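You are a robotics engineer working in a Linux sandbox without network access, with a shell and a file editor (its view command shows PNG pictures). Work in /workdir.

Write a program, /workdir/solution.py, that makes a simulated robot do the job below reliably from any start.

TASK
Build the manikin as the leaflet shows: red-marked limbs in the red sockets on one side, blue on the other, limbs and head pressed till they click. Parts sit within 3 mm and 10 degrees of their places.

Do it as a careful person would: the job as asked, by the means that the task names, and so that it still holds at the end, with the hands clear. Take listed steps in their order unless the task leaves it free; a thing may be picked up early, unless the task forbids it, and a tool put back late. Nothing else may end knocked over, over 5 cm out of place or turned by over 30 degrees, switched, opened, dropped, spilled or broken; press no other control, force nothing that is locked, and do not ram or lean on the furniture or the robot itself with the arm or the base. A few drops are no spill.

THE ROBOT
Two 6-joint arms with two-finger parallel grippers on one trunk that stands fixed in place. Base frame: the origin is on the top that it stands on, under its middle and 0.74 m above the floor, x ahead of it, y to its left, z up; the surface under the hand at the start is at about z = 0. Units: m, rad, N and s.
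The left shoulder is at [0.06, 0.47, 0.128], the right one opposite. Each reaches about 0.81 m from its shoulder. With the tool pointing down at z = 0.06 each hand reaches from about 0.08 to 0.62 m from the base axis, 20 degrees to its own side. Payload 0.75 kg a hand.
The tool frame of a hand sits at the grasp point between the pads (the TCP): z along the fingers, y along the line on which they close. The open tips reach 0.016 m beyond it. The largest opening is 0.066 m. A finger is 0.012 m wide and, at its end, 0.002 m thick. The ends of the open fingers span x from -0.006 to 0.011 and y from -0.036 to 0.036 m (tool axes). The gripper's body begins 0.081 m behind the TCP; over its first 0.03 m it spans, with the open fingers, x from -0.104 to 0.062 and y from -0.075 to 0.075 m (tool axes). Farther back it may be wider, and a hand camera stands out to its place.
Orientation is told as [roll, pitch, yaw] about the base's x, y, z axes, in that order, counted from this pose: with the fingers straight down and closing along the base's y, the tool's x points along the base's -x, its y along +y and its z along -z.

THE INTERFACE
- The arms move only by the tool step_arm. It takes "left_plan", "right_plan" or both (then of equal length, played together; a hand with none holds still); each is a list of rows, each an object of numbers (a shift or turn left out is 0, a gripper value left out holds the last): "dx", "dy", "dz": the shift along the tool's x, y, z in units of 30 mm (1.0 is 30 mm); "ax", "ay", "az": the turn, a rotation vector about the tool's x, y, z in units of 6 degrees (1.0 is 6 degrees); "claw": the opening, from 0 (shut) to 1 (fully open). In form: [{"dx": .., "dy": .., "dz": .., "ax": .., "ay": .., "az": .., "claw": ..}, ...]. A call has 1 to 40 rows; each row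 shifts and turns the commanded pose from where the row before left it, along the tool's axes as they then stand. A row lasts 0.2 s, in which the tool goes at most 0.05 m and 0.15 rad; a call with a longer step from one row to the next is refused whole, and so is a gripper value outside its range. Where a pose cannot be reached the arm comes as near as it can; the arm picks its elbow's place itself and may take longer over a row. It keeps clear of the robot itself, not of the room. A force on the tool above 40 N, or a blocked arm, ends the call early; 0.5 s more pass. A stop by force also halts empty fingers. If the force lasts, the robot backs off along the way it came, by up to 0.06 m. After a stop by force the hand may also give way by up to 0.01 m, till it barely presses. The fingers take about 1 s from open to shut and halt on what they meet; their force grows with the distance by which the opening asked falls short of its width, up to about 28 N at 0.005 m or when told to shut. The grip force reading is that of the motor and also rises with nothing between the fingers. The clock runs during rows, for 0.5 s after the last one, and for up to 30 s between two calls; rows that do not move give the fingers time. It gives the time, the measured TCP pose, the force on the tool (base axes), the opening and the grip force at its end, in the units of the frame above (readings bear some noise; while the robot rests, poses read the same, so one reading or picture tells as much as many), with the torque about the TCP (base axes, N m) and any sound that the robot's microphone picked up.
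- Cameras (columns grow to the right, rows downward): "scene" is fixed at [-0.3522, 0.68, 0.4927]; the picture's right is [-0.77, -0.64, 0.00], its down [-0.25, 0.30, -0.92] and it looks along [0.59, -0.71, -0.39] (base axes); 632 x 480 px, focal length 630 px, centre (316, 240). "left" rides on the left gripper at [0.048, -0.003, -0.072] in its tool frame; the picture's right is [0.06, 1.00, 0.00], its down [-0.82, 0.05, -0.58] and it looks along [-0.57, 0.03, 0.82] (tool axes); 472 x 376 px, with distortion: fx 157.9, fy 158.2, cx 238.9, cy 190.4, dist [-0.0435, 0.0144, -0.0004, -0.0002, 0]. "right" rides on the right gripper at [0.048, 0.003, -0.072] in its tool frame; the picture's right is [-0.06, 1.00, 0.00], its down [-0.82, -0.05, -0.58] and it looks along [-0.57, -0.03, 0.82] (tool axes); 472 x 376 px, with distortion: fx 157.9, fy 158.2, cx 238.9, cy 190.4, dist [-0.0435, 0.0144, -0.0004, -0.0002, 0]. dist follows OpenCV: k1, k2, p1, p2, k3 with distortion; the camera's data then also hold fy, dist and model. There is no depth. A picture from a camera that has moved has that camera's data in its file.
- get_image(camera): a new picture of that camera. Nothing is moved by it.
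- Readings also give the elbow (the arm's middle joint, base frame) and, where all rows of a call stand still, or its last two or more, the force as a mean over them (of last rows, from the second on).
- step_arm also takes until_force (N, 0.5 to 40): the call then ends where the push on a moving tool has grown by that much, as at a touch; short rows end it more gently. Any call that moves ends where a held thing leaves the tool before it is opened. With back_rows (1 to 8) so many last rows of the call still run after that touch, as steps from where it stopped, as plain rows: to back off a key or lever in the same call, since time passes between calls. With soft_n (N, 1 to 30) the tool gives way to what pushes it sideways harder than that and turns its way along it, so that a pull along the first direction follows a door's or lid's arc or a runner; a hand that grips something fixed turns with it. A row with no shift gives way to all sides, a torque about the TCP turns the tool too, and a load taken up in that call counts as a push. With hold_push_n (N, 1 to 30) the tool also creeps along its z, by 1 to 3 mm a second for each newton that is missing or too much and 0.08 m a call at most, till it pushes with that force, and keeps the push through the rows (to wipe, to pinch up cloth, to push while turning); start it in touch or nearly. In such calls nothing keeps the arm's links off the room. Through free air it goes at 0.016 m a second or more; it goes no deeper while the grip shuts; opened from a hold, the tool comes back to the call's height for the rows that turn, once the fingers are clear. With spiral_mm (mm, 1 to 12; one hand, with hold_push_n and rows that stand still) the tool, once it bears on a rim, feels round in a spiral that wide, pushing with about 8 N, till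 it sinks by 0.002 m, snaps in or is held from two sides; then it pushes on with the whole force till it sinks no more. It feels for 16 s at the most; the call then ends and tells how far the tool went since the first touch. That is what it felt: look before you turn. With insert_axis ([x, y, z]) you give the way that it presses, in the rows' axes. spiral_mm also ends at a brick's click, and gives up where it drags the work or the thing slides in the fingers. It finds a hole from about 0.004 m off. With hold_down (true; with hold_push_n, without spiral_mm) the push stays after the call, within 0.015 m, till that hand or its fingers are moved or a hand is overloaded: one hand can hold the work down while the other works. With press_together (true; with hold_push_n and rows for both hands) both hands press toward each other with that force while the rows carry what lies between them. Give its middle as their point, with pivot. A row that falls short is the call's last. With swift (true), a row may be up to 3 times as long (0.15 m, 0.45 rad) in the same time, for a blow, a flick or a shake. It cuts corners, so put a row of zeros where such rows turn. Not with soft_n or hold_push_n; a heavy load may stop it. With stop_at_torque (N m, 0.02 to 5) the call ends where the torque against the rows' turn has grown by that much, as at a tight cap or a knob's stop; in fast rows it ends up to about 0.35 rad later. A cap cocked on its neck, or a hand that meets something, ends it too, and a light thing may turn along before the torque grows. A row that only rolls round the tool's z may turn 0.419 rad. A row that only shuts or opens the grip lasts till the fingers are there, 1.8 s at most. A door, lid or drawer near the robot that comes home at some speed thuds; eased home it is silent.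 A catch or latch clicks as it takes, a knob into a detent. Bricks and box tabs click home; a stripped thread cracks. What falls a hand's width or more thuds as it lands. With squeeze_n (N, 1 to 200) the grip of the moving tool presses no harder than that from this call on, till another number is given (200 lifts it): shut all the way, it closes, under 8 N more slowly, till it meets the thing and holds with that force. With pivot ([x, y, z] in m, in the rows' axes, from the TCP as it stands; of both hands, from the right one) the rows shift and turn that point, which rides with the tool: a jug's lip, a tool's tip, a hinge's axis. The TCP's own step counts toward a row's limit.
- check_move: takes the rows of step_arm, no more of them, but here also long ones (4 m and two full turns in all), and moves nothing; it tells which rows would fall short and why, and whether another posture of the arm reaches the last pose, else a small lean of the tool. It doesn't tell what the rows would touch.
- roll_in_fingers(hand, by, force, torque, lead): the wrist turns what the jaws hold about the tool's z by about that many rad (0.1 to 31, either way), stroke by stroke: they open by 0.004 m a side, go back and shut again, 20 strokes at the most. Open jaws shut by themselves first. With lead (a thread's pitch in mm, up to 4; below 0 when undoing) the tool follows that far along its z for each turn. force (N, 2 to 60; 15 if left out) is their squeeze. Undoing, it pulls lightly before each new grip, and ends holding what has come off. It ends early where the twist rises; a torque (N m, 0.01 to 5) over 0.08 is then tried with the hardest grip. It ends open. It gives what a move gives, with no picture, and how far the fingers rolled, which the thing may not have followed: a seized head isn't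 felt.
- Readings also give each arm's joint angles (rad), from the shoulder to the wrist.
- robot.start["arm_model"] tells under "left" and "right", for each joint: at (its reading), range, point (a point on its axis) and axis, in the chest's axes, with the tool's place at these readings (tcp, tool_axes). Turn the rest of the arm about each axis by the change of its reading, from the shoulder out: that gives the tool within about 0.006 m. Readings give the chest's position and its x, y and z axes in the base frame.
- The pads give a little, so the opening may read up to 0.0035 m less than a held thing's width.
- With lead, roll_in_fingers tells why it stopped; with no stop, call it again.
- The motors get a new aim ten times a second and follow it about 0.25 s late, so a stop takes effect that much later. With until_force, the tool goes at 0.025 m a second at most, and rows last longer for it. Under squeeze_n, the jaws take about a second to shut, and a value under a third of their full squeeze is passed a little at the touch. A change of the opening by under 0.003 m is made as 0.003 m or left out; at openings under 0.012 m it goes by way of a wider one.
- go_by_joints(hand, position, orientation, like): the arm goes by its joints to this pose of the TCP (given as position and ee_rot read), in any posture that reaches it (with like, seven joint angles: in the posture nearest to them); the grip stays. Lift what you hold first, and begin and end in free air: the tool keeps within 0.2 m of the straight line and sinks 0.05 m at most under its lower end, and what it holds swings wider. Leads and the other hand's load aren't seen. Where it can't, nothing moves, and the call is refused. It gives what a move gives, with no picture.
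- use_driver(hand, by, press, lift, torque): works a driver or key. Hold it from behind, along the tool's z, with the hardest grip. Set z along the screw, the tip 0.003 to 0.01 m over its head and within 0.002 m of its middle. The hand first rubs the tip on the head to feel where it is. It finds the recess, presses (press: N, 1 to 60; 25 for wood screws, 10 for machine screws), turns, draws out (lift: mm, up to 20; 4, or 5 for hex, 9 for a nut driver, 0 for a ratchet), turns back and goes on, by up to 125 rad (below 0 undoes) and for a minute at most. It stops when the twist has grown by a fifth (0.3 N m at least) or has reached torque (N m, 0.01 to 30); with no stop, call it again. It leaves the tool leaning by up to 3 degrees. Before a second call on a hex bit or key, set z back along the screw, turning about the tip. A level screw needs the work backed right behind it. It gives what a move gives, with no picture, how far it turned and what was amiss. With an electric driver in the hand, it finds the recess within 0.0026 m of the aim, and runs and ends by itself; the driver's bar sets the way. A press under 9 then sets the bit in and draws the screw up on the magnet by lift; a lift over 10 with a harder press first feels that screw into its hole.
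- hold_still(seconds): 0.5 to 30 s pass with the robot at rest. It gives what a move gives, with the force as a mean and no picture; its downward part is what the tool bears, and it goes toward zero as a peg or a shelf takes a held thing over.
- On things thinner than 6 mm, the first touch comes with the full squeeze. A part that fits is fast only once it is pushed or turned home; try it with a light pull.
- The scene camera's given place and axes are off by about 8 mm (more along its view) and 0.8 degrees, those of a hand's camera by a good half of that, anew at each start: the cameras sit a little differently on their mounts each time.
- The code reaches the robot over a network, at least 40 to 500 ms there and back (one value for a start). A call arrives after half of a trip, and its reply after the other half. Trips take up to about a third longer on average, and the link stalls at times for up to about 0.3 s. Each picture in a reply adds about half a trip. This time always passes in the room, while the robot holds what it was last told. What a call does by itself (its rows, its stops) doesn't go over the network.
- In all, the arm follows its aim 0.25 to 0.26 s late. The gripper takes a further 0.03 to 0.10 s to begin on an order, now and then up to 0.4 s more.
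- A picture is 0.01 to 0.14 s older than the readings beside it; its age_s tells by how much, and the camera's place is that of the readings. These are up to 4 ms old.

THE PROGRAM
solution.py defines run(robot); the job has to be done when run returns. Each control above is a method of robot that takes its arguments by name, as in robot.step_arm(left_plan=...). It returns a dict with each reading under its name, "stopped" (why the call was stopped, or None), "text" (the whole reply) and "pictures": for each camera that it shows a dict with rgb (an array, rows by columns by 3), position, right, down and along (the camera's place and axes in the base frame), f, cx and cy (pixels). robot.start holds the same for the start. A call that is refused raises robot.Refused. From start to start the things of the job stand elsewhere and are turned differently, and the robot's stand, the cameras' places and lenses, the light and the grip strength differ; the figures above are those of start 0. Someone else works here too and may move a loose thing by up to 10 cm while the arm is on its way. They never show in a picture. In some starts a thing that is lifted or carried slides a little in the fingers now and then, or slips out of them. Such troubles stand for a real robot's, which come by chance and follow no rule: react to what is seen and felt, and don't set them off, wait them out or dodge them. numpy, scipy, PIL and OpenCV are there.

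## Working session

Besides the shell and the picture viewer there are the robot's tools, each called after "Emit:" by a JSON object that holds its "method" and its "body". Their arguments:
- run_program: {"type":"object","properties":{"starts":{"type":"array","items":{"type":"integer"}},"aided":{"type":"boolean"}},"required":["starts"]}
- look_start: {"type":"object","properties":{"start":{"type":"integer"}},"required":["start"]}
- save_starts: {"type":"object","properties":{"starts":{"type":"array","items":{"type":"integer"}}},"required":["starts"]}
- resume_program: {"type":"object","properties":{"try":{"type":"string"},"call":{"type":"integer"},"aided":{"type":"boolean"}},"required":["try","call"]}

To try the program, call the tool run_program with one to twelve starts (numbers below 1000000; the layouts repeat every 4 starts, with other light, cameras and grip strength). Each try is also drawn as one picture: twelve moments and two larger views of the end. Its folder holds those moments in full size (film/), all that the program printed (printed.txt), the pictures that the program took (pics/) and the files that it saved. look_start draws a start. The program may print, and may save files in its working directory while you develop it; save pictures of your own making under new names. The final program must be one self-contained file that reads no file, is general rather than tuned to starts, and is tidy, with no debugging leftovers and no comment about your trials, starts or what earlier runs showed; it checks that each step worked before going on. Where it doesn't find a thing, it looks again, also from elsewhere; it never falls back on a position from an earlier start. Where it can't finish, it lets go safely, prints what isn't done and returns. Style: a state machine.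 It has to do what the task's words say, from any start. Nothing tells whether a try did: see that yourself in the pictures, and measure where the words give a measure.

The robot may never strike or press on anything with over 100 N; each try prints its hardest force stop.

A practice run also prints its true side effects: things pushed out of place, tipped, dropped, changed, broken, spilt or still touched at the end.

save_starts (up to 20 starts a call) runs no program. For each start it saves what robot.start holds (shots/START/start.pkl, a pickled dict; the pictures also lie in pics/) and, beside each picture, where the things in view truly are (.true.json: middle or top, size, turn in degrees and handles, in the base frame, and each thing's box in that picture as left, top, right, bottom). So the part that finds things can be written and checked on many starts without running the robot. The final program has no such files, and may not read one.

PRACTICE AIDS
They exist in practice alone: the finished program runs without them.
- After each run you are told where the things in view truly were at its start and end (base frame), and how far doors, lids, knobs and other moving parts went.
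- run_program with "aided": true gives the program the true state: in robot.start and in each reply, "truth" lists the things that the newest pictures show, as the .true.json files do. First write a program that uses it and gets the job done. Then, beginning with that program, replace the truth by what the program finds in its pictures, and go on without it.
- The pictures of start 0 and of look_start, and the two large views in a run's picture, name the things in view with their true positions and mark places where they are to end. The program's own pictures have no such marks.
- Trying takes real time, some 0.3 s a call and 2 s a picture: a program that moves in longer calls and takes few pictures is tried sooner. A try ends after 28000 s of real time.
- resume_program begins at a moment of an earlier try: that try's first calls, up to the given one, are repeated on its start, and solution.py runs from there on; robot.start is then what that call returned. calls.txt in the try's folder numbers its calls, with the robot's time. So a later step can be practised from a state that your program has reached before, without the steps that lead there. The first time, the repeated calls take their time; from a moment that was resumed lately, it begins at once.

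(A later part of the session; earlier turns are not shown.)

```bash
cd /workdir && cat src/10_geometry.py src/15_shapes.py
```

```text
import cv2
import numpy as np
from scipy import ndimage, sparse
from scipy.spatial import ConvexHull
from scipy.spatial.transform import Rotation

SIDES = ("left", "right")
DEG = np.pi / 180
UP = np.array([0.0, 0.0, 1.0])
TOOL_DOWN = np.diag([-1.0, 1.0, -1.0])


# ---------------------------------------------------------------- geometry

def rot(vector):
    return cv2.Rodrigues(np.asarray(vector, float))[0]


def rotvec(matrix):
    return Rotation.from_matrix(matrix).as_rotvec()


def pose(position=(0, 0, 0), rotation=np.eye(3)):
    T = np.eye(4)
    T[:3, :3], T[:3, 3] = rotation, position
    return T


def flat_pose(x, y, z, yaw):
    return pose((x, y, z), rot(UP * yaw))


def inv(T):
    return pose(-T[:3, :3].T @ T[:3, 3], T[:3, :3].T)


def apply(T, points):
    return np.asarray(points) @ T[:3, :3].T + T[:3, 3]


def nudged(T, step):
    """T shifted by step[:3] and turned in its place by step[3:], in the outer frame."""
    return pose(T[:3, 3] + step[:3], rot(step[3:]) @ T[:3, :3])


def shifted(T, shift):
    return pose(T[:3, 3] + shift, T[:3, :3])


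def gap(A, B):
    """The step that nudges B onto A."""
    return np.r_[A[:3, 3] - B[:3, 3], rotvec(A[:3, :3] @ B[:3, :3].T)]


def between(A, B, share):
    return nudged(A, share * gap(B, A))


def norm(vectors):
    return np.linalg.norm(vectors, axis=-1)


def unit(vectors):
    vectors = np.asarray(vectors, float)
    return vectors / np.maximum(norm(vectors), 1e-12)[..., None]


def wrap(angle):
    return (angle + np.pi) % (2 * np.pi) - np.pi


def bearing(vector):
    return np.arctan2(vector[1], vector[0])


def tilt_of(T):
    return np.arccos(np.clip(T[2, 2], -1, 1))


def aim(heading, tilt, roll=0.0):
    """Tool axes with the fingers swung from straight down towards a heading."""
    return Rotation.from_euler("xyz", [roll, -tilt, heading]).as_matrix() @ TOOL_DOWN


def axes_matrix(axes):
    u, _, vt = np.linalg.svd(np.array(axes, float).T)
    return u @ vt


class Chain:
    """Kinematics of one arm, in the base frame."""

    def __init__(self, start, side):
        model = start["arm_model"][side]
        chest = pose(np.round(start["chest position"], 3), axes_matrix(start["chest axes"]))
        self.used = [i for i, axis in enumerate(model["axis"]) if any(axis)]
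        at, axis, point, limits = (np.array(model[key])[self.used]
                                   for key in ("at", "axis", "point", "range"))
        self.at, self.limits = at, limits
        self.axes, self.points = unit(axis) @ chest[:3, :3].T, apply(chest, point)
        self.tool = chest @ pose(model["tcp"], axes_matrix(model["tool_axes"]))

    def forward(self, q):
        """The tool's pose, and a point on each joint's axis with that axis."""
        R, t = np.eye(3), np.zeros(3)
        points, axes = np.empty((6, 3)), np.empty((6, 3))
        for i in range(6):
            points[i], axes[i] = R @ self.points[i] + t, R @ self.axes[i]
            R = R @ rot(self.axes[i] * (q[i] - self.at[i]))
            t = points[i] - R @ self.points[i]
        return pose(t, R) @ self.tool, points, axes

    def jacobian(self, q):
        T, points, axes = self.forward(q)
        return T, np.vstack([np.cross(axes, T[:3, 3] - points).T, axes.T])

    def solve(self, target, q):
        """Joint angles near q that reach the target, or None."""
        for _ in range(30):
            T, J = self.jacobian(q)
            error = gap(target, T)
            if np.abs(error).max() < 2e-5:
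                return q
            step = np.linalg.solve(J.T @ J + 1e-5 * np.eye(6), J.T @ error)
            q = np.clip(q + step * min(1.0, 0.4 / np.abs(step).max()), *self.limits.T)
        return None


# ---------------------------------------------------------------- convex solids

class Solid:
    """A convex body of one material."""

    def __init__(self, vertices, material):
        self.vertices, self.material = np.asarray(vertices, float), material
        hull = ConvexHull(self.vertices)
        self.facets = hull.equations
        self.planes = self.facets[np.unique(self.facets.round(6), axis=0, return_index=True)[1]]
        this, corner = np.nonzero(hull.neighbors > np.arange(len(self.facets))[:, None])
        self.edge_facets = np.c_[this, hull.neighbors[this, corner]]
        self.edges = np.c_[hull.simplices[this, (corner + 1) % 3], hull.simplices[this, (corner + 2) % 3]]
        self.middle = (self.vertices.min(0) + self.vertices.max(0)) / 2
        self.radius = norm(self.vertices - self.middle).max()

    def distance(self, points):
        """A lower bound of the distance of each point; below zero inside."""
        return (points @ self.planes[:, :3].T + self.planes[:, 3]).max(-1)

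    def outline(self, eye, spacing):
        """Points on the outline seen from the eye, an angle of spacing apart, with outward normals."""
        front = (self.facets[:, :3] @ eye + self.facets[:, 3] > 0)[self.edge_facets]
        ends = self.edges[front[:, 0] != front[:, 1]]
        a, b = self.vertices[ends[:, 0]], self.vertices[ends[:, 1]]
        normals = np.cross(unit(a - eye), unit(b - eye))
        spans = norm(normals) / spacing
        normals = unit(normals) * np.sign((normals * (a - self.vertices.mean(0))).sum(1))[:, None]
        total = np.cumsum(spans)
        marks = np.arange(0.5, spans.sum())
        k = np.searchsorted(total, marks)
        share = ((total[k] - marks) / spans[k])[:, None]
        return a[k] + share * (b[k] - a[k]), normals[k]

    def entry(self, eye, directions):
        """How far each unit ray from the eye runs till it enters; infinite if it misses."""
        out = np.full(len(directions), np.inf)
        near = np.flatnonzero(norm(np.cross(directions, self.middle - eye)) < self.radius)
        if len(near):
            slope = directions[near] @ self.planes[:, :3].T + 1e-12
            run = -(self.planes[:, :3] @ eye + self.planes[:, 3]) / slope
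            enter, leave = np.where(slope < 0, run, 0).max(1), np.where(slope > 0, run, np.inf).min(1)
            out[near] = np.where(enter < leave, enter, np.inf)
        return out

    def surface(self, spacing):
        """Points that cover the surface."""
        a, b = self.vertices[self.edges[:, 0]], self.vertices[self.edges[:, 1]]
        shares = np.linspace(0, 1, int(norm(b - a).max() / spacing) + 2)[:, None, None]
        axes = [np.arange(low, high + spacing, spacing) for low, high in zip(self.vertices.min(0), self.vertices.max(0))]
        grid = np.stack(np.meshgrid(*axes), -1).reshape(-1, 3)
        heights = grid @ self.planes[:, :3].T + self.planes[:, 3]
        depth = heights.max(1)
        skin = (grid - depth[:, None] * self.planes[heights.argmax(1), :3])[(depth <= 0) & (depth > -spacing)]
        points = np.vstack([(a + shares * (b - a)).reshape(-1, 3), skin])
        return points[np.unique(np.round(points / spacing), axis=0, return_index=True)[1]]


def loft(rings, at=(0, 0, 0), sides=24):
    """Vertices of a stack of ellipses, each given as (z, radius) or (z, x radius, y radius)."""
    turn = np.arange(sides) * 2 * np.pi / sides
    return np.vstack([np.c_[ring[1] * np.cos(turn), ring[-1] * np.sin(turn), np.full(sides, ring[0])]
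                      for ring in rings]) + at


def block(slices, at=(0, 0, 0)):
    """Vertices of a stack of rectangles, each given as (z, half length in x, half length in y)."""
    return np.array([(i * x, j * y, z) for z, x, y in slices for i in (-1, 1) for j in (-1, 1)], float) + at


def ball(centre, radius):
    return loft([(radius * np.sin(a), radius * np.cos(a)) for a in np.linspace(-80, 80, 9) * DEG], centre, 18)


def barrel(start, end, rings):
    """Vertices of a loft along the line from start to end; a ring's z is its share of that line."""
    line = np.subtract(end, start)
    z = unit(line)
    x = unit(np.cross([0, 1, 0], z))
    body = loft([(ring[0] * norm(line), *ring[1:]) for ring in rings], sides=18)
    return body @ np.array([x, np.cross(z, x), z]) + start
```

```bash
cd /workdir && cat src/20_camera.py src/25_fit.py src/29_tmp.py
```

```text
# ---------------------------------------------------------------- pictures and calibration

class Rig:
    """An arm with its camera: what the readings say, and how the truth differs from that."""

    def __init__(self, start, side):
        self.side = side
        self.chain = Chain(start, side)
        self.told_mount = inv(self.chain.tool) @ told_pose(start["pictures"][side])
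        self.errors = np.zeros(12)      # six joint offsets, then the camera's shift and turn

    def tool(self, q):
        return self.chain.forward(q + self.errors[:6])[0]

    def mount(self):
        return nudged(self.told_mount, self.errors[6:])

    def solve(self, target, q):
        """The joint readings at which the tool truly is at the target, or None."""
        q = self.chain.solve(target, q + self.errors[:6])
        return None if q is None else q - self.errors[:6]

    def camera_jacobian(self, q):
        """How the camera's pose changes with the twelve errors."""
        T, points, axes = self.chain.forward(q + self.errors[:6])
        eye, R = (T @ self.mount())[:3, 3], T[:3, :3]
        J = np.zeros((6, 12))
        J[:3, :6], J[3:, :6] = np.cross(axes, eye - points).T, axes.T
        J[:3, 6:9], J[3:, 9:] = R, R
        return J


def told_pose(picture):
    return pose(picture["position"], axes_matrix([picture[k] for k in ("right", "down", "along")]))


class View:
    """One picture of a hand camera."""

    def __init__(self, picture, rig, q, opening):
        self.rig, self.opening = rig, opening
        self.rgb = np.asarray(picture["rgb"], np.uint8)
        self.size = np.array(self.rgb.shape[1::-1])
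        self.focal = np.array([picture["f"], picture.get("fy", picture["f"])])
        self.centre = np.array([picture["cx"], picture["cy"]]) - 0.5
        self.dist = np.array(picture.get("dist", np.zeros(5)), float)
        exact = rig.chain.solve(told_pose(picture) @ inv(rig.told_mount), q)
        self.q = q if exact is None else exact
        red, green, blue = np.moveaxis(self.rgb.astype(np.float32), -1, 0)
        self.colour = np.dstack([(red + green + blue) / 3, 1.5 * (red - green), green - blue])
        self.cast, self.maps, self.robot = np.zeros(2), {}, []
        self.place()

    def place(self):
        self.tool = self.rig.tool(self.q)
        self.pose = self.tool @ self.rig.mount()

    def pixels(self, points):
        """Pixel places of points given in the camera's frame."""
        depth = np.maximum(points[..., 2], 0.2 * norm(points[..., :2]) + 1e-6)
        x, y = points[..., 0] / depth, points[..., 1] / depth
        k1, k2, p1, p2, k3 = self.dist
        r = x * x + y * y
        s = np.minimum(r, 4.0)
        radial = 1 + s * (k1 + s * (k2 + s * k3))
        return np.stack([x * radial + 2 * p1 * x * y + p2 * (r + 2 * x * x),
                         y * radial + 2 * p2 * x * y + p1 * (r + 2 * y * y)], -1) * self.focal + self.centre

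    def project(self, points):
        return self.pixels(apply(inv(self.pose), points))

    def contains(self, points, margin=5):
        local = apply(inv(self.pose), points)
        pixels = self.pixels(local)
        return (local[..., 2] > 0.01) & (pixels > margin).all(-1) & (pixels < self.size - 1 - margin).all(-1)

    def rays(self, pixels):
        """Directions of pixels in the camera's frame."""
        flat = ((np.asarray(pixels, float) - self.centre) / self.focal).reshape(-1, 1, 2)
        flat = cv2.undistortPoints(flat, np.eye(3), self.dist)[:, 0]
        return unit(np.c_[flat, np.ones(len(flat))])


def find_features(view):
    mask = np.full(view.rgb.shape[:2], 255, np.uint8)
    for corners in finger_outlines(view):
        cv2.fillConvexPoly(mask, np.round(corners).astype(np.int32), 0)
    mask = cv2.erode(mask, np.ones((17, 17), np.uint8))
    sift = cv2.SIFT_create(1200, contrastThreshold=0.012, enable_precise_upscale=True)
    points, looks = sift.detectAndCompute(cv2.cvtColor(view.rgb, cv2.COLOR_RGB2GRAY), mask)
    if len(points) < 10:
        return None
    pixels = np.array([point.pt for point in points])
    return pixels, view.rays(pixels), np.sqrt(looks / looks.sum(1, keepdims=True))


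def match_features(first, second):
    """Index pairs of features that look alike and agree on one camera motion."""
    likeness = first[2] @ second[2].T
    best = likeness.argmax(1)
    top = -np.partition(-likeness, 1, axis=1)[:, :2]
    mutual = likeness.argmax(0)[best] == np.arange(len(best))
    i = np.flatnonzero(mutual & (1 - top[:, 0] < 0.6 * (1 - top[:, 1])))
    if len(i) < 15:
        return []
    a, b = (rays[:, :2] / rays[:, 2:] for rays in (first[1][i], second[1][best[i]]))
    agree = cv2.findEssentialMat(a, b, np.eye(3), cv2.RANSAC, 0.999, 0.005)[1]
    if agree is None or agree.sum() < 15:
        return []
    i = i[agree[:, 0] > 0]
    return list(zip(i, best[i]))


def feature_tracks(views):
    """Sightings of points that show in several views: view index, point index, pixel, ray."""
    features = [find_features(view) for view in views]
    parent = {}

    def root(key):
        while parent.setdefault(key, key) != key:
            key = parent[key]
        return key

    for i, view in enumerate(views):
        for j in range(i):
            if features[i] and features[j] and view.pose[:3, 2] @ views[j].pose[:3, 2] > 0.4:
                for a, b in match_features(features[i], features[j]):
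                    parent[root((i, a))] = root((j, b))
    groups = {}
    for key in list(parent):
        groups.setdefault(root(key), []).append(key)
    tracks = [g for g in groups.values() if 3 <= len(g) == len({i for i, _ in g})]
    return [np.array(column) for column in zip(*[
        (i, n, features[i][0][k], features[i][1][k]) for n, track in enumerate(tracks) for i, k in track])]


def calibrate(views, rigs):
    """Finds the rigs' errors by bundle adjustment; gives the number of sightings that fit."""
    columns = feature_tracks(views)
    if not columns:
        return 0
    seen_by, point, pixels, rays = columns
    cameras = np.array([view.pose for view in views])
    n_views, n_points, n_seen = len(views), point.max() + 1, len(point)
    first = np.unique(point, return_index=True)[1]
    anchors = cameras[seen_by[first], :3, 3]
    directions = np.einsum("nij,nj->ni", cameras[seen_by[first], :3, :3], rays[first])
    groups = [np.flatnonzero(seen_by == i) for i in range(n_views)]

    def misses(offsets):
        local = np.einsum("nji,nj->ni", cameras[seen_by, :3, :3], offsets)
        out = np.empty((n_seen, 2))
        for view, group in zip(views, groups):
            out[group] = view.pixels(local[group]) - pixels[group]
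        return out

    def offsets_at(nearness):
        return directions[point] + nearness[point, None] * (anchors[point] - cameras[seen_by, :3, 3])

    trials = np.array([0.1, 0.3, 0.6, 1, 1.5, 2, 3, 4, 6, 8])
    costs = [np.bincount(point, np.minimum(norm(misses(offsets_at(np.full(n_points, t)))), 40)) for t in trials]
    nearness = trials[np.argmin(costs, 0)]

    n_free = 6 * n_views + 12 * len(rigs)
    wobble = np.r_[[0.0003] * 3, [0.06 * DEG] * 3]
    spread = np.tile(np.r_[[2 * DEG] * 6, [0.005] * 3, [0.6 * DEG] * 3], len(rigs))
    lines = np.arange(2 * n_seen).reshape(-1, 2, 1)

    def blocks(values, index, width):
        places = index[:, None, None] * values.shape[2] + np.arange(values.shape[2])
        line, place = np.broadcast_arrays(lines, places)
        return sparse.csr_matrix((values.ravel(), (line.ravel(), place.ravel())), (2 * n_seen, width))

    for scale in np.repeat([8, 4, 2, 1, 0.5, 0.4], 4):
        offsets = offsets_at(nearness)
        miss = misses(offsets)
        weight = (norm(miss) < 5 * scale) / np.sqrt(1 + (norm(miss) / scale) ** 2) / 0.4
        slope = np.stack([misses(offsets + 1e-6 * e) - miss for e in np.eye(3)], -1) * 1e6 * weight[:, None, None]
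        across = unit(np.cross(directions, [0.3, 0.2, 1.0]))
        across = np.stack([across, np.cross(directions, across)], -1)
        baseline = anchors[point] - cameras[seen_by, :3, 3]
        A = blocks(np.concatenate([-slope * nearness[point, None, None], np.cross(slope, offsets[:, None])], -1),
                   seen_by, n_free)
        B = blocks(slope @ np.concatenate([across[point], baseline[..., None]], -1), point, 3 * n_points)
        residual = (miss * weight[:, None]).ravel()
        D = (B.T @ B + sparse.diags(np.tile([9, 9, 0.25], n_points))).tobsr((3, 3))
        D.data = np.linalg.inv(D.data)
        AB = A.T @ B
        H = (A.T @ A - AB @ D @ AB.T).toarray()
        g = A.T @ residual - AB @ (D @ (B.T @ residual))

        ties, slack = np.zeros((6 * n_views, n_free)), np.zeros(6 * n_views)
        for i, view in enumerate(views):
            rows, at = slice(6 * i, 6 * i + 6), 6 * n_views + 12 * rigs.index(view.rig)
            ties[rows, rows] = np.diag(1 / wobble)
            ties[rows, at:at + 12] = -view.rig.camera_jacobian(view.q) / wobble[:, None]
            slack[rows] = gap(cameras[i], view.pose) / wobble
        H += ties.T @ ties + np.diag(np.r_[np.zeros(6 * n_views), spread ** -2])
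        g += ties.T @ slack + np.r_[np.zeros(6 * n_views), np.concatenate([r.errors for r in rigs]) / spread ** 2]

        step = -np.linalg.solve(H, g)
        moves = -(D @ (B.T @ residual + AB.T @ step)).reshape(-1, 3)
        directions = directions + np.einsum("nij,nj->ni", across, moves[:, :2])
        nearness = np.clip(nearness + moves[:, 2], -0.1, 15)
        for rig, change in zip(rigs, step[6 * n_views:].reshape(-1, 12)):
            rig.errors = rig.errors + change
        for i, view in enumerate(views):
            cameras[i] = nudged(cameras[i], step[6 * i:6 * i + 6])
            view.place()
    return int((norm(misses(offsets_at(nearness))) < 1).sum())


# ---------------------------------------------------------------- fitting shapes to pictures

# Colour of each material as log(red / green) and log(green / blue), then the spread of each.
COLOURS = {"wood": (0.14, 0.30, 0.11, 0.15), "holder": (0.33, 0.38, 0.15, 0.2), "base": (0.33, 0.2, 0.17, 0.15),
           "metal": (0.0, 0.04, 0.1, 0.1)}


class Thing:
    """Solids that move as one, and where they are believed to be."""

    def __init__(self, name, solids, where=None):
        self.name, self.solids, self.pose = name, solids, where


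def likeness(view, material):
    """For each pixel, from 0 to 1, how much it looks like the material."""
    if material not in view.maps:
        logs = np.log(cv2.GaussianBlur(view.rgb.astype(np.float32), (0, 0), 0.6) + 10)
        a, b = logs[..., 0] - logs[..., 1] - view.cast[0], logs[..., 1] - logs[..., 2] - view.cast[1]
        if material in COLOURS:
            a0, b0, sa, sb = COLOURS[material]
            like = np.exp(-0.25 * (((a - a0) / sa) ** 2 + ((b - b0) / sb) ** 2) ** 2)
        else:
            like = {"red": 2.5 * (a - b - 0.1), "blue": -2.0 * (a + b) + 0.4, "hole": 0.9 * (4.9 - logs[..., 0])}[material]
        view.maps[material] = np.clip(like, 0, 1).astype(np.float32)
    return view.maps[material]


def sample(image, pixels):
    pixels = np.asarray(pixels, np.float32)
    return cv2.remap(image, pixels[..., 0], pixels[..., 1], cv2.INTER_LINEAR, borderMode=cv2.BORDER_REPLICATE)


def visible_outline(view, thing, scene, spacing=2.5):
    """The outline that should show in the view: points and normals in the thing's frame, and solid numbers."""
    pixel = 1 / view.focal[0]
    eye = apply(inv(thing.pose), view.pose[:3, 3])
    pieces = [solid.outline(eye, spacing * pixel) for solid in thing.solids]
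    points, normals = (np.vstack(column) for column in zip(*pieces))
    index = np.concatenate([np.full(len(piece[0]), i) for i, piece in enumerate(pieces)])
    keep = view.contains(apply(thing.pose, points))
    points, normals, index = points[keep], normals[keep], index[keep]
    materials = np.array([solid.material for solid in thing.solids])[index]
    depth, rays = norm(points - eye), unit(points - eye)
    keep = np.ones(len(points), bool)
    for other in scene + view.robot:
        T = inv(other.pose) @ thing.pose
        origin = apply(T, eye)
        beside, within = (unit(rays + k * pixel * normals) @ T[:3, :3].T for k in (1.5, -1.5))
        for i, solid in enumerate(other.solids):
            live = keep & ~((index == i) & (other is thing))
            run = solid.entry(origin, beside[live])
            hidden = np.where(materials[live] == solid.material, np.isfinite(run), run < depth[live] - 0.004)
            keep[live] = ~hidden & (solid.entry(origin, within[live]) > depth[live] - 0.004)
    return points[keep], normals[keep], index[keep]


def find_edges(view, points, normals, materials, reach):
    """Edges along the normal of each outline point: its pixel and normal, their offsets and merits."""
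    pixels = view.project(points)
    local = view.project(points + 1e-4 * np.cross(normals, unit(points - view.pose[:3, 3]))) - pixels
    along = unit(local)
    across = along[:, ::-1] * (1, -1)
    across *= np.sign(((view.project(points + 1e-4 * normals) - pixels) * across).sum(1))[:, None]
    steps = np.arange(-reach - 2, reach + 2.1, 0.5)
    line = pixels[:, None] + steps[:, None] * across[:, None]
    colour = sum(sample(view.colour, line + k * along[:, None]) for k in (-1, 0, 1)) / 3
    slope = norm(colour[:, 2:] - colour[:, :-2]) / (colour[:, 1:-1, 0] + 25)
    like = np.empty(line.shape[:2], np.float32)
    for material in set(materials):
        like[materials == material] = sample(likeness(view, material), line[materials == material])
    before, here, after = slope[:, 2:-4], slope[:, 3:-3], slope[:, 4:-2]
    inside, outside = np.maximum(like[:, :-8], like[:, 2:-6]), like[:, 8:]
    merit = ((here >= before) & (here > after)) * here / (here + 0.08) * np.clip(inside - 0.7 * outside, 0, 1)
    offsets = steps[4:-4] + 0.25 * np.clip((after - before) / np.maximum(2 * here - before - after, 1e-6), -1, 1)
    return pixels, across, offsets, merit


def pick_edges(offsets, merit, moved, width):
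    """The likeliest edge of each line once the outline has moved: its distance and weight."""
    distance = offsets - moved[:, None]
    vote = merit * np.exp(-0.5 * (distance / width) ** 2)
    rows, best = np.arange(len(vote)), vote.argmax(1)
    return distance[rows, best], vote[rows, best]
def finger_outlines(view):
    return [np.array([(0,193),(120,188),(188,160),(190,175),(142,376),(0,376)]),np.array([(472,188),(370,188),(290,158),(286,175),(343,376),(472,376)])]
```

```bash
cd /workdir && cat shp.py fitshape.py mod.py tcal.py dev.py kin.py solution.py
```

```text
# dev: parametric shapes (mm) for fitting
from manikin import *
def foot(p):
    w,back,front,h,tr=p['foot']
    a=np.linspace(0,np.pi,7)
    o=[(w*np.cos(t),-front+tr-tr*np.sin(t)) for t in a]+[(-w,back-2),(w,back-2),(-w+2,back),(w-2,back)]
    return np.array([(x,y,z) for x,y in o for z in(0,h)])
def rings(r,ts): return list(zip(ts,r))
def leg(p,key,col):
    a,k,h=np.reshape(p[key],(3,3)); rb=p['legballs']
    return [(foot(p),'wood'),(ball(a,rb[0]),'wood'),(ball(k,rb[1]),'wood'),(ball(h,rb[2]),'wood'),
      (barrel(a,k,rings(p['shin'],(.06,.35,.68,.93))),'wood'),(barrel(k,h,rings(p['thigh'],(.07,.35,.68,.88))),'wood'),
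      (loft([(0,p['fdot'][1]),(.2,p['fdot'][1])],(0,p['fdot'][0],p['foot'][3]),12),col)]
def arm(p,key,col):
    s,e,w,t=np.reshape(p[key],(4,3)); rb=p['armballs']; hd=p['hand']
    return [(loft([(0,p['cuff'][0]),(p['cuff'][1],p['cuff'][0])],sides=18),col),(ball(s,rb[0]),'wood'),(ball(e,rb[1]),'wood'),(ball(w,rb[2]),'wood'),
      (barrel(s,e,rings(p['upper'],(.15,.38,.65,.93))),'wood'),(barrel(e,w,rings(p['fore'],(.07,.3,.62,.94))),'wood'),
      (barrel(w,t,[(.1,hd[0],hd[1]),(.45,hd[2],hd[3]),(1,hd[4],hd[5])]),'wood')]
def patch(x,y,z,hx,hy): return block([(z-.1,hx,hy),(z+.1,hx,hy)],(x,y,0))
def disc(x,y,z,r): return loft([(z-.1,r),(z+.1,r)],(x,y,0),18)
def shapes(p):
    S={}
    S['straight leg']=leg(p,'sleg','red');S['bent leg']=leg(p,'bleg','blue');S['raised arm']=arm(p,'rarm','red');S['hanging arm']=arm(p,'harm','blue')
    b=p['base'];r=p['rod'];s=p['sock'];d=p['dots'];c=p['collar']
    S['stand']=[(loft([(0,b[0]),(b[1],b[0]),(b[2],b[3])],sides=48),'base'),(block([(b[2],r[0],r[0]),(r[1],r[0],r[0]),(297,r[2],r[2])]),'metal'),(loft([(c[0],c[2]),(c[1],c[2])],sides=18),'metal'),
      (patch(s[0],s[1],b[2],s[4],s[5]),'hole'),(patch(s[2],s[3],b[2],s[4],s[5]),'hole'),(disc(d[0],d[1],b[2],d[4]),'red'),(disc(d[2],d[3],b[2],d[4]),'blue')]
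    q=p['pelvis'];S['pelvis']=[(loft([(z,q[2*i],q[2*i+1]) for i,z in enumerate((0,7,19,32))]),'wood'),(patch(0,0,32,p['sq'][0],p['sq'][0]),'hole')]
    q=p['waist'];S['waist ball']=[(loft(list(zip((0,4.5,9,13.5,18),(q[0],q[1],q[2],q[1],q[0])))),'wood'),(disc(0,0,18,p['rd'][0]),'hole')]
    q=p['neck'];S['neck']=[(loft(list(zip((0,3,12,15),q))),'wood'),(disc(0,0,15,p['rd'][0]),'hole')]
    q=p['head'];S['head']=[(loft(list(zip((0,5,13,22,30,36,40),q))),'wood')]
    q=p['chest'];z=p['chestz'][0];dm=p['dome'];k=p['csock']
    S['chest']=[(loft([(zz,q[2*i],q[2*i+1]) for i,zz in enumerate((0,z*.35,z*.7,z))]),'wood'),(loft([(zz,dm[2*i],dm[2*i+1]) for i,zz in enumerate((z,z+7,54,58))]),'wood'),
       (patch(0,0,58,p['sq'][0],p['sq'][0]),'hole'),(patch(-k[0],0,z+.3,k[1],k[2]),'hole'),(patch(k[0],0,z+.3,k[1],k[2]),'hole'),(disc(-k[0],0,z,k[3]),'red'),(disc(k[0],0,z,k[3]),'blue')]
    h=p['holder']
    for n,sg in(('limb holderL',-1),('limb holderR',1)): S[n]=[(block([(0,75,35),(h[0],75,35)]),'holder'),(block([(h[0],h[1],h[2]),(105,h[1],h[2])],(sg*h[3],0,0)),'holder')]
    return {n:[(v/1000,m) for v,m in s] for n,s in S.items()}
P0=dict(foot=[8,12,22,8,6],fdot=[-12,4.5],legballs=[6.5,9,11],shin=[6,8.5,10.5,9],thigh=[9,11,12.5,11.5],sleg=[0,4,13,0,3,71,0,1,130],bleg=[0,4,13,-7,-1,71,-16,12,130],
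 armballs=[9.5,6.5,5],cuff=[6.5,4],upper=[7,8,7.5,6.5],fore=[6,7,6.5,4.5],hand=[4,5,6,7.5,3,4],rarm=[-3,0,10,-48,0,30,-60,0,76,-58,0,104],harm=[8,0,11,52,0,-16,52,-10,-65,52,-15,-92],
 base=[70,17,20,67],rod=[3,295,1.5],sock=[-20,-5,33,-13,5.3,9.3],dots=[-20,-39,33,-47,5],collar=[160,166,5.5],pelvis=[28,17,32,20,30,19,24,15],sq=[3.4],rd=[4.5],waist=[12.5,15.5,17],neck=[8.5,10,10,8.5],
 head=[8,11.5,14.5,16,14.5,11,5],chest=[22,14,31,18,38,20.5,43,21.5],chestz=[42],dome=[21,20,20,19,15,14,8,8],csock=[33,3.5,4,9],holder=[20,9,9,40])
from mod import *
import shp,os,copy,scipy.sparse as sp
V=[v for v in loadcal(['007_start2','004_start2']) if not v.tag.startswith(('g','own','c0'))]
tr=dev.truth(2)
def fp(n,z=0): return flat_pose(*tr[n]['centre'][:2],z,tr[n]['yaw']*DEG)
poses={n:fp(n) for n in('stand','pelvis','waist ball','neck','head','chest','limb holderL','limb holderR')}
HL,HR=poses['limb holderL'],poses['limb holderR']
poses['straight leg']=HL@pose((.045,-.001,.02));poses['bent leg']=HR@pose((-.046,-.001,.02),rot([0,-3*DEG,0]));poses['raised arm']=HL@pose((-.04,0,.105));poses['hanging arm']=HR@pose((.038,0,.107))
P=copy.deepcopy(shp.P0); pose0=copy.deepcopy(poses)
if os.path.exists('shape.pkl') and 'fresh' not in sys.argv:
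    P1,poses,corr=pickle.load(open('shape.pkl','rb')); P.update({k:v for k,v in P1.items() if k in P and len(v)==len(P[k])})
    for v in V: v.pose=corr.get(v.tag,v.pose)
keys=[(k,i) for k in P for i in range(len(P[k]))]; names=list(poses)
fm=np.zeros((376,472),np.uint8)
for c in finger_outlines(None): cv2.fillPoly(fm,[c],1)
fm=cv2.dilate(fm,np.ones((17,17),np.uint8))
def things(): return {n:Thing(n,[Solid(v,m) for v,m in s],poses[n]) for n,s in shp.shapes(P).items()}
def step(width,free):
    TH=things(); base=shp.shapes(P); dV={}
    for j,(k,i) in enumerate(keys):
        Q=copy.deepcopy(P);Q[k][i]+=.01; S2=shp.shapes(Q)
        for n in names:
            for si,((a,_),(b,_)) in enumerate(zip(base[n],S2[n])):
                if np.abs(a-b).max()>1e-9: dV.setdefault((n,si),[]).append((j,(b-a)/.01))
    nk=len(keys); N=nk+6*len(names)+6*len(V); Js=[];R=[];W=[];who=[]
    for vi,v in enumerate(V):
        for ni,n in enumerate(names):
            t=TH[n]; c=apply(t.pose,t.solids[-1].middle)
            if norm(c-v.pose[:3,3])>.33 or not v.contains(c,-60): continue
            p,nr,idx=visible_outline(v,t,list(TH.values()))
            if len(p)<8: continue
            X=apply(t.pose,p); px=v.project(X).astype(int); ok=fm[px[:,1],px[:,0]]==0; p,nr,idx,X=p[ok],nr[ok],idx[ok],X[ok]
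            if len(p)<8: continue
            mats=np.array([s.material for s in t.solids])[idx]
            px,ac,off,mer=find_edges(v,X,nr@t.pose[:3,:3].T,mats,int(3*width+1)); d,w=pick_edges(off,mer,np.zeros(len(p)),width)
            G=np.stack([((v.project(X+1e-6*e)-px)*ac).sum(1)*1e6 for e in np.eye(3)],1); Gl=G@t.pose[:3,:3]
            Jm=np.zeros((len(p),N))
            for si in set(idx):
                m=idx==si; s=t.solids[si]; a,b=s.vertices[s.edges[:,0]],s.vertices[s.edges[:,1]]
                u=np.clip((((p[m][:,None]-a)*(b-a)).sum(2))/((b-a)**2).sum(1),0,1); e=norm(a+u[...,None]*(b-a)-p[m][:,None]).argmin(1); u=u[np.arange(m.sum()),e][:,None]
                for j,dv in dV.get((n,si),[]): Jm[m,j]=((dv[s.edges[e,0]]*(1-u)+dv[s.edges[e,1]]*u)*Gl[m]).sum(1)
            o=nk+6*ni; Jm[:,o:o+3]=G;Jm[:,o+3:o+6]=np.cross(X-t.pose[:3,3],G)
            o=nk+6*len(names)+6*vi; Jm[:,o:o+3]=-G;Jm[:,o+3:o+6]=-np.cross(X-v.pose[:3,3],G)
            Js.append(sp.csr_matrix(Jm));R.append(d);W.append(w);who+=[n]*len(d)
    Jm=sp.vstack(Js);R=np.concatenate(R);W=np.concatenate(W);who=np.array(who)
    sig=np.r_[[4 if free else .01]*nk,np.concatenate([[.002,.002,.002 if 'arm' in n or 'leg' in n else .0003]+[(1 if 'arm' in n or 'leg' in n else .05)*DEG]*2+[2*DEG] for n in names]),np.tile([.0006]*3+[.1*DEG]*3,len(V))]
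    cur=np.r_[[(P[k][i]-shp.P0[k][i])*free for k,i in keys],np.concatenate([gap(poses[n],pose0[n]) for n in names]),np.concatenate([gap(v.pose,v.tool@v.rig.mount()) for v in V])]
    H=(Jm.T@sp.diags(W/.7**2)@Jm).toarray()+np.diag(sig**-2.); x=np.linalg.solve(H,Jm.T@(W*R)/.7**2-cur/sig**2)
    for j,(k,i) in enumerate(keys): P[k][i]+=x[j]
    for ni,n in enumerate(names): poses[n]=nudged(poses[n],x[nk+6*ni:nk+6*ni+6])
    for vi,v in enumerate(V): v.pose=nudged(v.pose,x[nk+6*len(names)+6*vi:][:6])
    return {n[:8]+n[-1]:(round(float(W[who==n].mean()),2),round(float(np.sqrt((W*R*R)[who==n].sum()/W[who==n].sum())),2)) for n in names}
def overlay(v,n,TH,half,size=300):
    t=TH[n]; allv=np.vstack([s.vertices for s in t.solids]); c=apply(t.pose,(allv.min(0)+allv.max(0))/2) if n!='stand' else apply(t.pose,(0,0,half[1]))
    half=half[0] if n=='stand' else half
    im=look(v,c,half,size); p,_,_=visible_outline(v,t,list(TH.values()),1.5); X=apply(t.pose,p)-v.pose[:3,3]
    z=unit(c-v.pose[:3,3]);x=unit(np.cross(z,UP));y=np.cross(z,x);k=norm(c-v.pose[:3,3])/(X@z)*size/2/half
    for a,b in zip(X@x*k+size/2,X@y*k+size/2):
        if 0<=a<size and 0<=b<size: im[int(b),int(a)]=(255,0,255); im[int(b),max(0,int(a)-1)]=(255,0,255)
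    return im
if __name__=='__main__':
    for a in sys.argv[1].split(','):
        o=step(abs(float(a)),float(a)>0)
    print(o)
    pickle.dump((P,poses,{v.tag:v.pose for v in V}),open('shape.pkl','wb'))
    for k in P: print(k,np.round(P[k],1).tolist(),end='; ')
    for n in names: print('\n',n,gap(poses[n],pose0[n])*([1000]*3+[1/DEG]*3),end='')
    TH=things();D={v.tag:v for v in V}
    L=[('rarml8','raised arm',.065),('rarml6','raised arm',.065),('harmr3','hanging arm',.065),('harmr6','hanging arm',.065),('slegl4','straight leg',.08),('blegr2','bent leg',.08),
       ('chestl2','chest',.05),('chestl5','chest',.05),('pelvisr0','pelvis',.04),('waistl3','waist ball',.025),('headr2','head',.028),('baser0','stand',(.08,.02))]
    tile([overlay(D[t],n,TH,h) for t,n,h in L],6)
from tcal import *
import dev
def loadcal(runs,s=2):
    cal=pickle.load(open(f'/workdir/cal{s}.pkl','rb')); out=[]
    for run in runs:
        rigs,V=load(run,s)
        for k,r in rigs.items(): r.errors=cal[k][0]
        for v in V: v.place()
        out+=V
    return out
def look(v,target,half,n=400,grid=None,up=UP):
    """virtual pinhole view centred on target, half = half width in m at the target"""
    z=unit(np.array(target)-v.pose[:3,3]); x=unit(np.cross(z,up)); y=np.cross(z,x)
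    return plane(v,target,x,y,half,half,n/2/half,grid)
def plane(v,o,ex,ey,hx,hy,ppm,grid=None):
    a,b=np.meshgrid((np.arange(int(2*hx*ppm))+.5)/ppm-hx,(np.arange(int(2*hy*ppm))+.5)/ppm-hy)
    p=v.project(np.array(o)+a[...,None]*ex+b[...,None]*ey).astype(np.float32)
    im=cv2.remap(v.rgb[...,::-1].copy(),p[...,0],p[...,1],cv2.INTER_CUBIC)
    if grid: drawgrid(im,hx,hy,ppm,grid)
    cv2.putText(im,getattr(v,'tag',''),(2,12),0,.45,(0,255,255),1)
    return im
def drawgrid(im,hx,hy,ppm,grid):
    for i in range(-30,31):
        for j in range(-30,31):
            cv2.circle(im,(int((hx+i*grid)*ppm),int((hy+j*grid)*ppm)),1 if i and j else 2,(255,255,0) if i%5 and j%5 else (255,0,255),-1)
def tile(ims,cols,out='/workdir/v/m.png'):
    ims=list(ims)
    while len(ims)%cols: ims.append(ims[0]*0)
    cv2.imwrite(out,np.vstack([np.hstack(ims[i:i+cols]) for i in range(0,len(ims),cols)]))
from manikin import *
import pickle,time,sys
np.set_printoptions(precision=2,suppress=True,linewidth=200)
def load(run,s):
    st=pickle.load(open(f'/workdir/shots/{s}/start.pkl','rb')); rigs={k:Rig(st,k) for k in SIDES}
    E=[e for e in pickle.load(open(f'/workdir/runs/{run}/log.pkl','rb')) if e['cam']!='scene']
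    V=[]
    for e in E:
        v=View(e['pic'],rigs[e['cam']],np.array(e['r'][e['cam']+'_joint angles'])[[0,1,3,4,5,6]],e['r'][e['cam']+'_gripper_width']); v.tag=e['tag']; v.e=e; V.append(v)
    return rigs,V
def show(rigs):
    for r in rigs.values(): print('  ',r.errors[:6]/DEG,r.errors[6:9]*1000,r.errors[9:]/DEG)
if __name__=='__main__':
  for run,s in(('005_start2',2),('005_start6',6)):
    rigs,V=load(run,s); t=time.time()
    print(np.std([gap(v.rig.chain.forward(v.q)[0],pose(v.e['r'][v.rig.side+'_position'],Rotation.from_euler('xyz',v.e['r'][v.rig.side+'_ee_rot']).as_matrix()@TOOL_DOWN)) for v in V],0)*1000)
    print(calibrate(V,list(rigs.values())),time.time()-t); show(rigs); ref=[(v.pose,v.tool) for v in V]
    pickle.dump({k:(r.errors,r.told_mount) for k,r in rigs.items()},open(f'cal{s}.pkl','wb'))
    for sub in(slice(0,None,4),slice(1,None,4),slice(2,None,4),slice(3,None,3)):
        for r in rigs.values(): r.errors=np.zeros(12)
        for v in V: v.place()
        t=time.time(); n=calibrate(V[sub],list(rigs.values()))
        for v in V: v.place()
        D=np.array([np.r_[gap(v.pose,a),gap(v.tool,b)[:3]] for v,(a,b) in zip(V,ref)])
        print(n,'%.1fs'%(time.time()-t),'cam mm',np.sqrt((D[:,:3]**2).mean(0))*1000,'deg',np.sqrt((D[:,3:6]**2).mean(0))/DEG,'tcp',np.sqrt((D[:,6:]**2).mean(0))*1000)
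from kin import *
import pickle, json
np.set_printoptions(precision=4,suppress=True,linewidth=200)
def P(x,y,z,head=0,tilt=0,roll=0): return pose([x,y,z],aim(head,tilt,roll))
class Arm:
    def __init__(s,robot,side,log):
        s.robot=robot;s.side=side;s.log=log
        s.ch=Chain(robot.start if 'arm_model' in robot.start else pickle.load(open('/workdir/shots/0/start.pkl','rb')),side)
        s.r=robot.start
        s.cmd=read_pose(robot.start,side); s.cmd[:3,:3]=rot([0,-0.017*0,0])@s.cmd[:3,:3]
    def rows(s,T,step=0.04,turn=0.13):
        D=inv(s.cmd)@T
        n=max(1,int(np.ceil(max(np.linalg.norm(D[:3,3])/step,np.linalg.norm(rvec(D[:3,:3]))/turn))))
        W=[between(s.cmd,T,i/n) for i in range(n+1)]
        s.cmd=T.copy()
        return [row(a,b) for a,b in zip(W,W[1:])]
    def go(s,*Ts,step=0.04,turn=0.13,claw=None,**kw):
        rows=[]
        for T in Ts: rows+=s.rows(T,step,turn)
        if claw is not None: rows[0]['claw']=claw
        for i in range(0,len(rows),40):
            s.r=s.robot.step_arm(**{s.side+'_plan':rows[i:i+40]},**kw)
        D=s.T[:3,3]-s.cmd[:3,3]
        print(s.side,'t',s.r['time'],'at',s.T[:3,3],'err',D*1000,np.degrees(rvec(s.T[:3,:3]@s.cmd[:3,:3].T)),'F',s.r[s.side+'_ft_force'],'w',s.r[s.side+'_gripper_width'],s.r['stopped'])
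        extra=[l for l in s.r['text'].split('\n') if not l.startswith(('left_','right_','time','chest',s.side+' joints allow'))]
        if extra: print('   ',extra)
        return s.r
    @property
    def T(s): return read_pose(s.r,s.side)
    def claw(s,c,n=1,**kw):
        s.r=s.robot.step_arm(**{s.side+'_plan':[{'claw':c}]+[{}]*(n-1)},**kw)
        print('claw',s.r[s.side+'_gripper_width'],s.r[s.side+'_grasp_force'],s.r['stopped'])
    def snap(s,cam=None,tag=''):
        cam=cam or s.side
        g=s.robot.get_image(camera=cam)
        p=g['pictures'][cam]
        s.log.append(dict(cam=cam,tag=tag,pic=p,side=s.side,r={k:v for k,v in s.r.items() if k not in('pictures','arm_model')},cmd=s.cmd.copy(),truth=g.get('truth')))
        pickle.dump(s.log,open('log.pkl','wb'))
        return p
# ---- offline clearance
def spheres(ch,q):
    T,Pn,A=ch.fk(q,True); S=[]
    for a,b,r,n in((Pn[1],Pn[2],0.05,6),(Pn[2],Pn[4],0.045,8),(Pn[4],T[:3,3]-0.11*T[:3,2],0.04,3)):
        for t in np.linspace(0,1,n): S.append(np.r_[a+t*(b-a),r])
    L=[]
    for y in(-1,1):
        L+=[(0.002,y*0.036,0.010,0.006),(0.002,y*0.04,-0.01,0.01),(0,y*0.045,-0.03,0.014),(0,y*0.05,-0.055,0.02)]
    for y in(-0.06,-0.03,0,0.03,0.06):
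        for x in(-0.03,0,0.03): L.append((x,y,-0.096,0.015))
    L+=[(0.047,0,-0.085,0.016),(-0.08,0,-0.105,0.026),(-0.06,0,-0.13,0.03)]
    for x,y,z,r in L: S.append(np.r_[(T@[x,y,z,1])[:3],r])
    return np.array(S)
def truth(s):
    d={}
    for st in range(s%4,20,4):
      for c in ['scene','left','right']:
        for t in json.load(open(f'/workdir/shots/{st}/pics/000_{c}.true.json'))['things']:
            n=t['name'].replace('manikin ','')
            if n=='limb holder': n+='L' if t['centre'][1]>0 else 'R'
            d[n]=t
    return d
def box(p,c,size,yaw):
    l=np.abs((p-c)@rot([0,0,np.radians(yaw)]))-np.array(size)/2
    return np.linalg.norm(np.maximum(l,0),axis=1)+np.minimum(l.max(1),0)
def clearance(S,tr):
    p=S[:,:3];out={'table':p[:,2]}
    for n,t in tr.items():
        c=np.array(t['centre'])
        if n=='stand':
            out['rod']=box(p,c,[.008,.008,.297],0); out['base']=box(p,c*[1,1,0],[.14,.14,.04],0)
        elif n=='leaflet':
            l=(p-c*[1,1,0])@rot([0,0,np.radians(t['yaw'])])
            d=(-(l[:,1]+0.0965)*0.866+l[:,2]*0.5)
            out[n]=np.maximum.reduce([d,np.abs(l[:,0])-0.21,l[:,2]-0.265])
        elif n.startswith('limb'): out[n]=box(p,c*[1,1,0],[.15,.07,.04],t['yaw'])
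        else: out[n]=box(p,c,t['size'],t['yaw'])
    k=min(out,key=lambda k:(out[k]-S[:,3]).min())
    return (out[k]-S[:,3]).min(),k
def check(start,side,Ts,quiet=False):
    st=pickle.load(open(f'/workdir/shots/{start}/start.pkl','rb')); ch=Chain(st,side); q=read_q(st,side); A=read_pose(st,side); tr=truth(start)
    for i,T in enumerate(Ts):
        worst=(9,'')
        for t in np.linspace(0,1,16)[1:]:
            q2=ch.ik(between(A,T,t),q)
            if q2 is None: print(i,'IK FAIL',t); break
            q=q2; worst=min(worst,clearance(spheres(ch,q),tr))
        if not quiet or worst[0]<0.015: print(i,T[:3,3],'clear %.3f %s'%worst,q.round(2))
        A=T
def camat(side,eye,target,head=None):
    """tool pose whose camera is at eye with tool z parallel to eye->target"""
    d=np.array(target,float)-eye; 
    if head is None: head=np.degrees(np.arctan2(d[1],d[0]))
    h=np.radians(head); tilt=np.degrees(np.arctan2(d[0]*np.cos(h)+d[1]*np.sin(h),-d[2]))
    R=aim(head,tilt); return pose(np.array(eye)-R@[0.048,0,-0.072],R)
def sheet(run,tags,cols=4,scale=1.0,out='/workdir/v/m.png',flip=True,crop=None):
    import cv2
    log={e['tag']:e for e in pickle.load(open(f'/workdir/runs/{run}/log.pkl','rb'))}
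    ims=[]
    for t in (tags or [k for k in log if k]):
        im=log[t]['pic']['rgb'][...,::-1]
        if crop: im=im[crop[1]:crop[3],crop[0]:crop[2]]
        if flip and log[t]['cam']!='scene': im=im[::-1,::-1]
        im=cv2.resize(np.ascontiguousarray(im),None,fx=scale,fy=scale,interpolation=cv2.INTER_CUBIC)
        cv2.putText(im,t,(4,16),0,0.6,(0,255,255),2); ims.append(im)
    while len(ims)%cols: ims.append(ims[0]*0)
    cv2.imwrite(out,np.vstack([np.hstack(ims[i:i+cols]) for i in range(0,len(ims),cols)]))
import numpy as np
from scipy.spatial.transform import Rotation as Rot
R0=np.diag([-1.,1.,-1.])
def rot(v): return Rot.from_rotvec(v).as_matrix()
def rvec(R): return Rot.from_matrix(R).as_rotvec()
def pose(p,R=np.eye(3)):
    T=np.eye(4);T[:3,:3]=R;T[:3,3]=p;return T
def inv(T):
    return pose(-T[:3,:3].T@T[:3,3],T[:3,:3].T)
def aim(head,tilt,roll=0):
    return Rot.from_euler('xyz',np.radians([roll,-tilt,head])).as_matrix()@R0
def skew(a): return np.array([[0,-a[2],a[1]],[a[2],0,-a[0]],[-a[1],a[0],0]])
J=[0,1,3,4,5,6]
class Chain:
    def __init__(s,start,side):
        m=start['arm_model'][side]; c=np.array([0,0,0.128])
        s.at=np.array(m['at'])[J]; s.axis=np.array(m['axis'])[J]; s.axis/=np.linalg.norm(s.axis,axis=1)[:,None]
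        s.point=np.array(m['point'])[J]+c; s.range=np.array(m['range'])[J]
        u,_,vt=np.linalg.svd(np.array(m['tool_axes']).T)
        s.T0=pose(np.array(m['tcp'])+c,u@vt)
        s.K=[skew(a) for a in s.axis]; s.K2=[k@k for k in s.K]
    def fk(s,q,full=False):
        R=np.eye(3);t=np.zeros(3);P=[];A=[]
        for i in range(6):
            P.append(R@s.point[i]+t);A.append(R@s.axis[i])
            d=q[i]-s.at[i]
            r=np.eye(3)+np.sin(d)*s.K[i]+(1-np.cos(d))*s.K2[i]
            t=t+R@(s.point[i]-r@s.point[i]);R=R@r
        T=pose(t,R)@s.T0
        return (T,np.array(P),np.array(A)) if full else T
    def jac(s,q):
        T,P,A=s.fk(q,True)
        return T,np.vstack([np.cross(A,T[:3,3]-P).T,A.T])
    def ik(s,T,q):
        q=np.array(q,float)
        for it in range(60):
            F,Jm=s.jac(q)
            e=np.r_[T[:3,3]-F[:3,3],rvec(T[:3,:3]@F[:3,:3].T)]
            if np.abs(e).max()<2e-4: return q
            dq=np.linalg.solve(Jm.T@Jm+1e-4*np.eye(6),Jm.T@e)
            dq*=min(1,0.3/np.abs(dq).max())
            q=np.clip(q+dq,s.range[:,0],s.range[:,1])
        return None
def read_pose(r,side):
    return pose(r[side+'_position'],Rot.from_euler('xyz',r[side+'_ee_rot']).as_matrix()@R0)
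def read_q(r,side): return np.array(r[side+'_joint angles'])[J]
def between(A,B,t):
    return pose(A[:3,3]+t*(B[:3,3]-A[:3,3]),A[:3,:3]@rot(t*rvec(A[:3,:3].T@B[:3,:3])))
def row(A,B):
    D=inv(A)@B; d=D[:3,3]/0.03; a=np.degrees(rvec(D[:3,:3]))/6
    return dict(zip(['dx','dy','dz','ax','ay','az'],map(float,np.r_[d,a])))
def cam_pose(p):
    u,_,vt=np.linalg.svd(np.array([p['right'],p['down'],p['along']]).T)
    return pose(p['position'],u@vt)
import sys; sys.path.insert(0,'/workdir')
from dev import *
def run(robot):
    sys.stdout=open('out.txt','w')
    log=[]; l=Arm(robot,'left',log); r=Arm(robot,'right',log)
    for a,f,sy in((l,'l',1),(r,'r',-1)):
        a.cmd=pose(a.cmd[:3,3]+[0,0,.005],R0)
        for tag,way in pickle.load(open(f'/workdir/ex3{f}.pkl','rb')):
            a.go(*way); a.go(way[-1]); a.snap(tag=tag)
        T=a.cmd.copy(); T[2,3]=.36
        a.go(T,P(.3,.4*sy,.34,-50*sy,20))
    # the right camera looks at the left gripper
    G=np.array([.25,.03,.43])
    l.go(P(.25,.15,.40,-70,60)); r.go(P(.25,-.2,.40,70,60))
    k=0
    for claw in(1,.4):
      for T in(P(.25,.07,.40,-90,60),P(.25,.07,.40,-30,45),P(.25,.07,.40,-120,60),P(.25,.06,.40,-90,90)@pose([0,0,0],rot([0,0,1.57]))):
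        l.go(T,claw=claw); l.go(T)
        for V in(P(.25,-.03,.42,90,85),P(.17,0,.44,50,80),P(.22,-.01,.50,75,55)):
            r.go(V); r.go(V); r.snap(tag=f'g{k}'); log[-1]['other']={k:v for k,v in l.r.items() if k.startswith('left')}; k+=1
        l.snap(tag=f'own{k}')
    for c in(0,.2,.6,.8): l.claw(c,3); l.snap(tag=f'c{c}')
    sys.stdout.flush()
```

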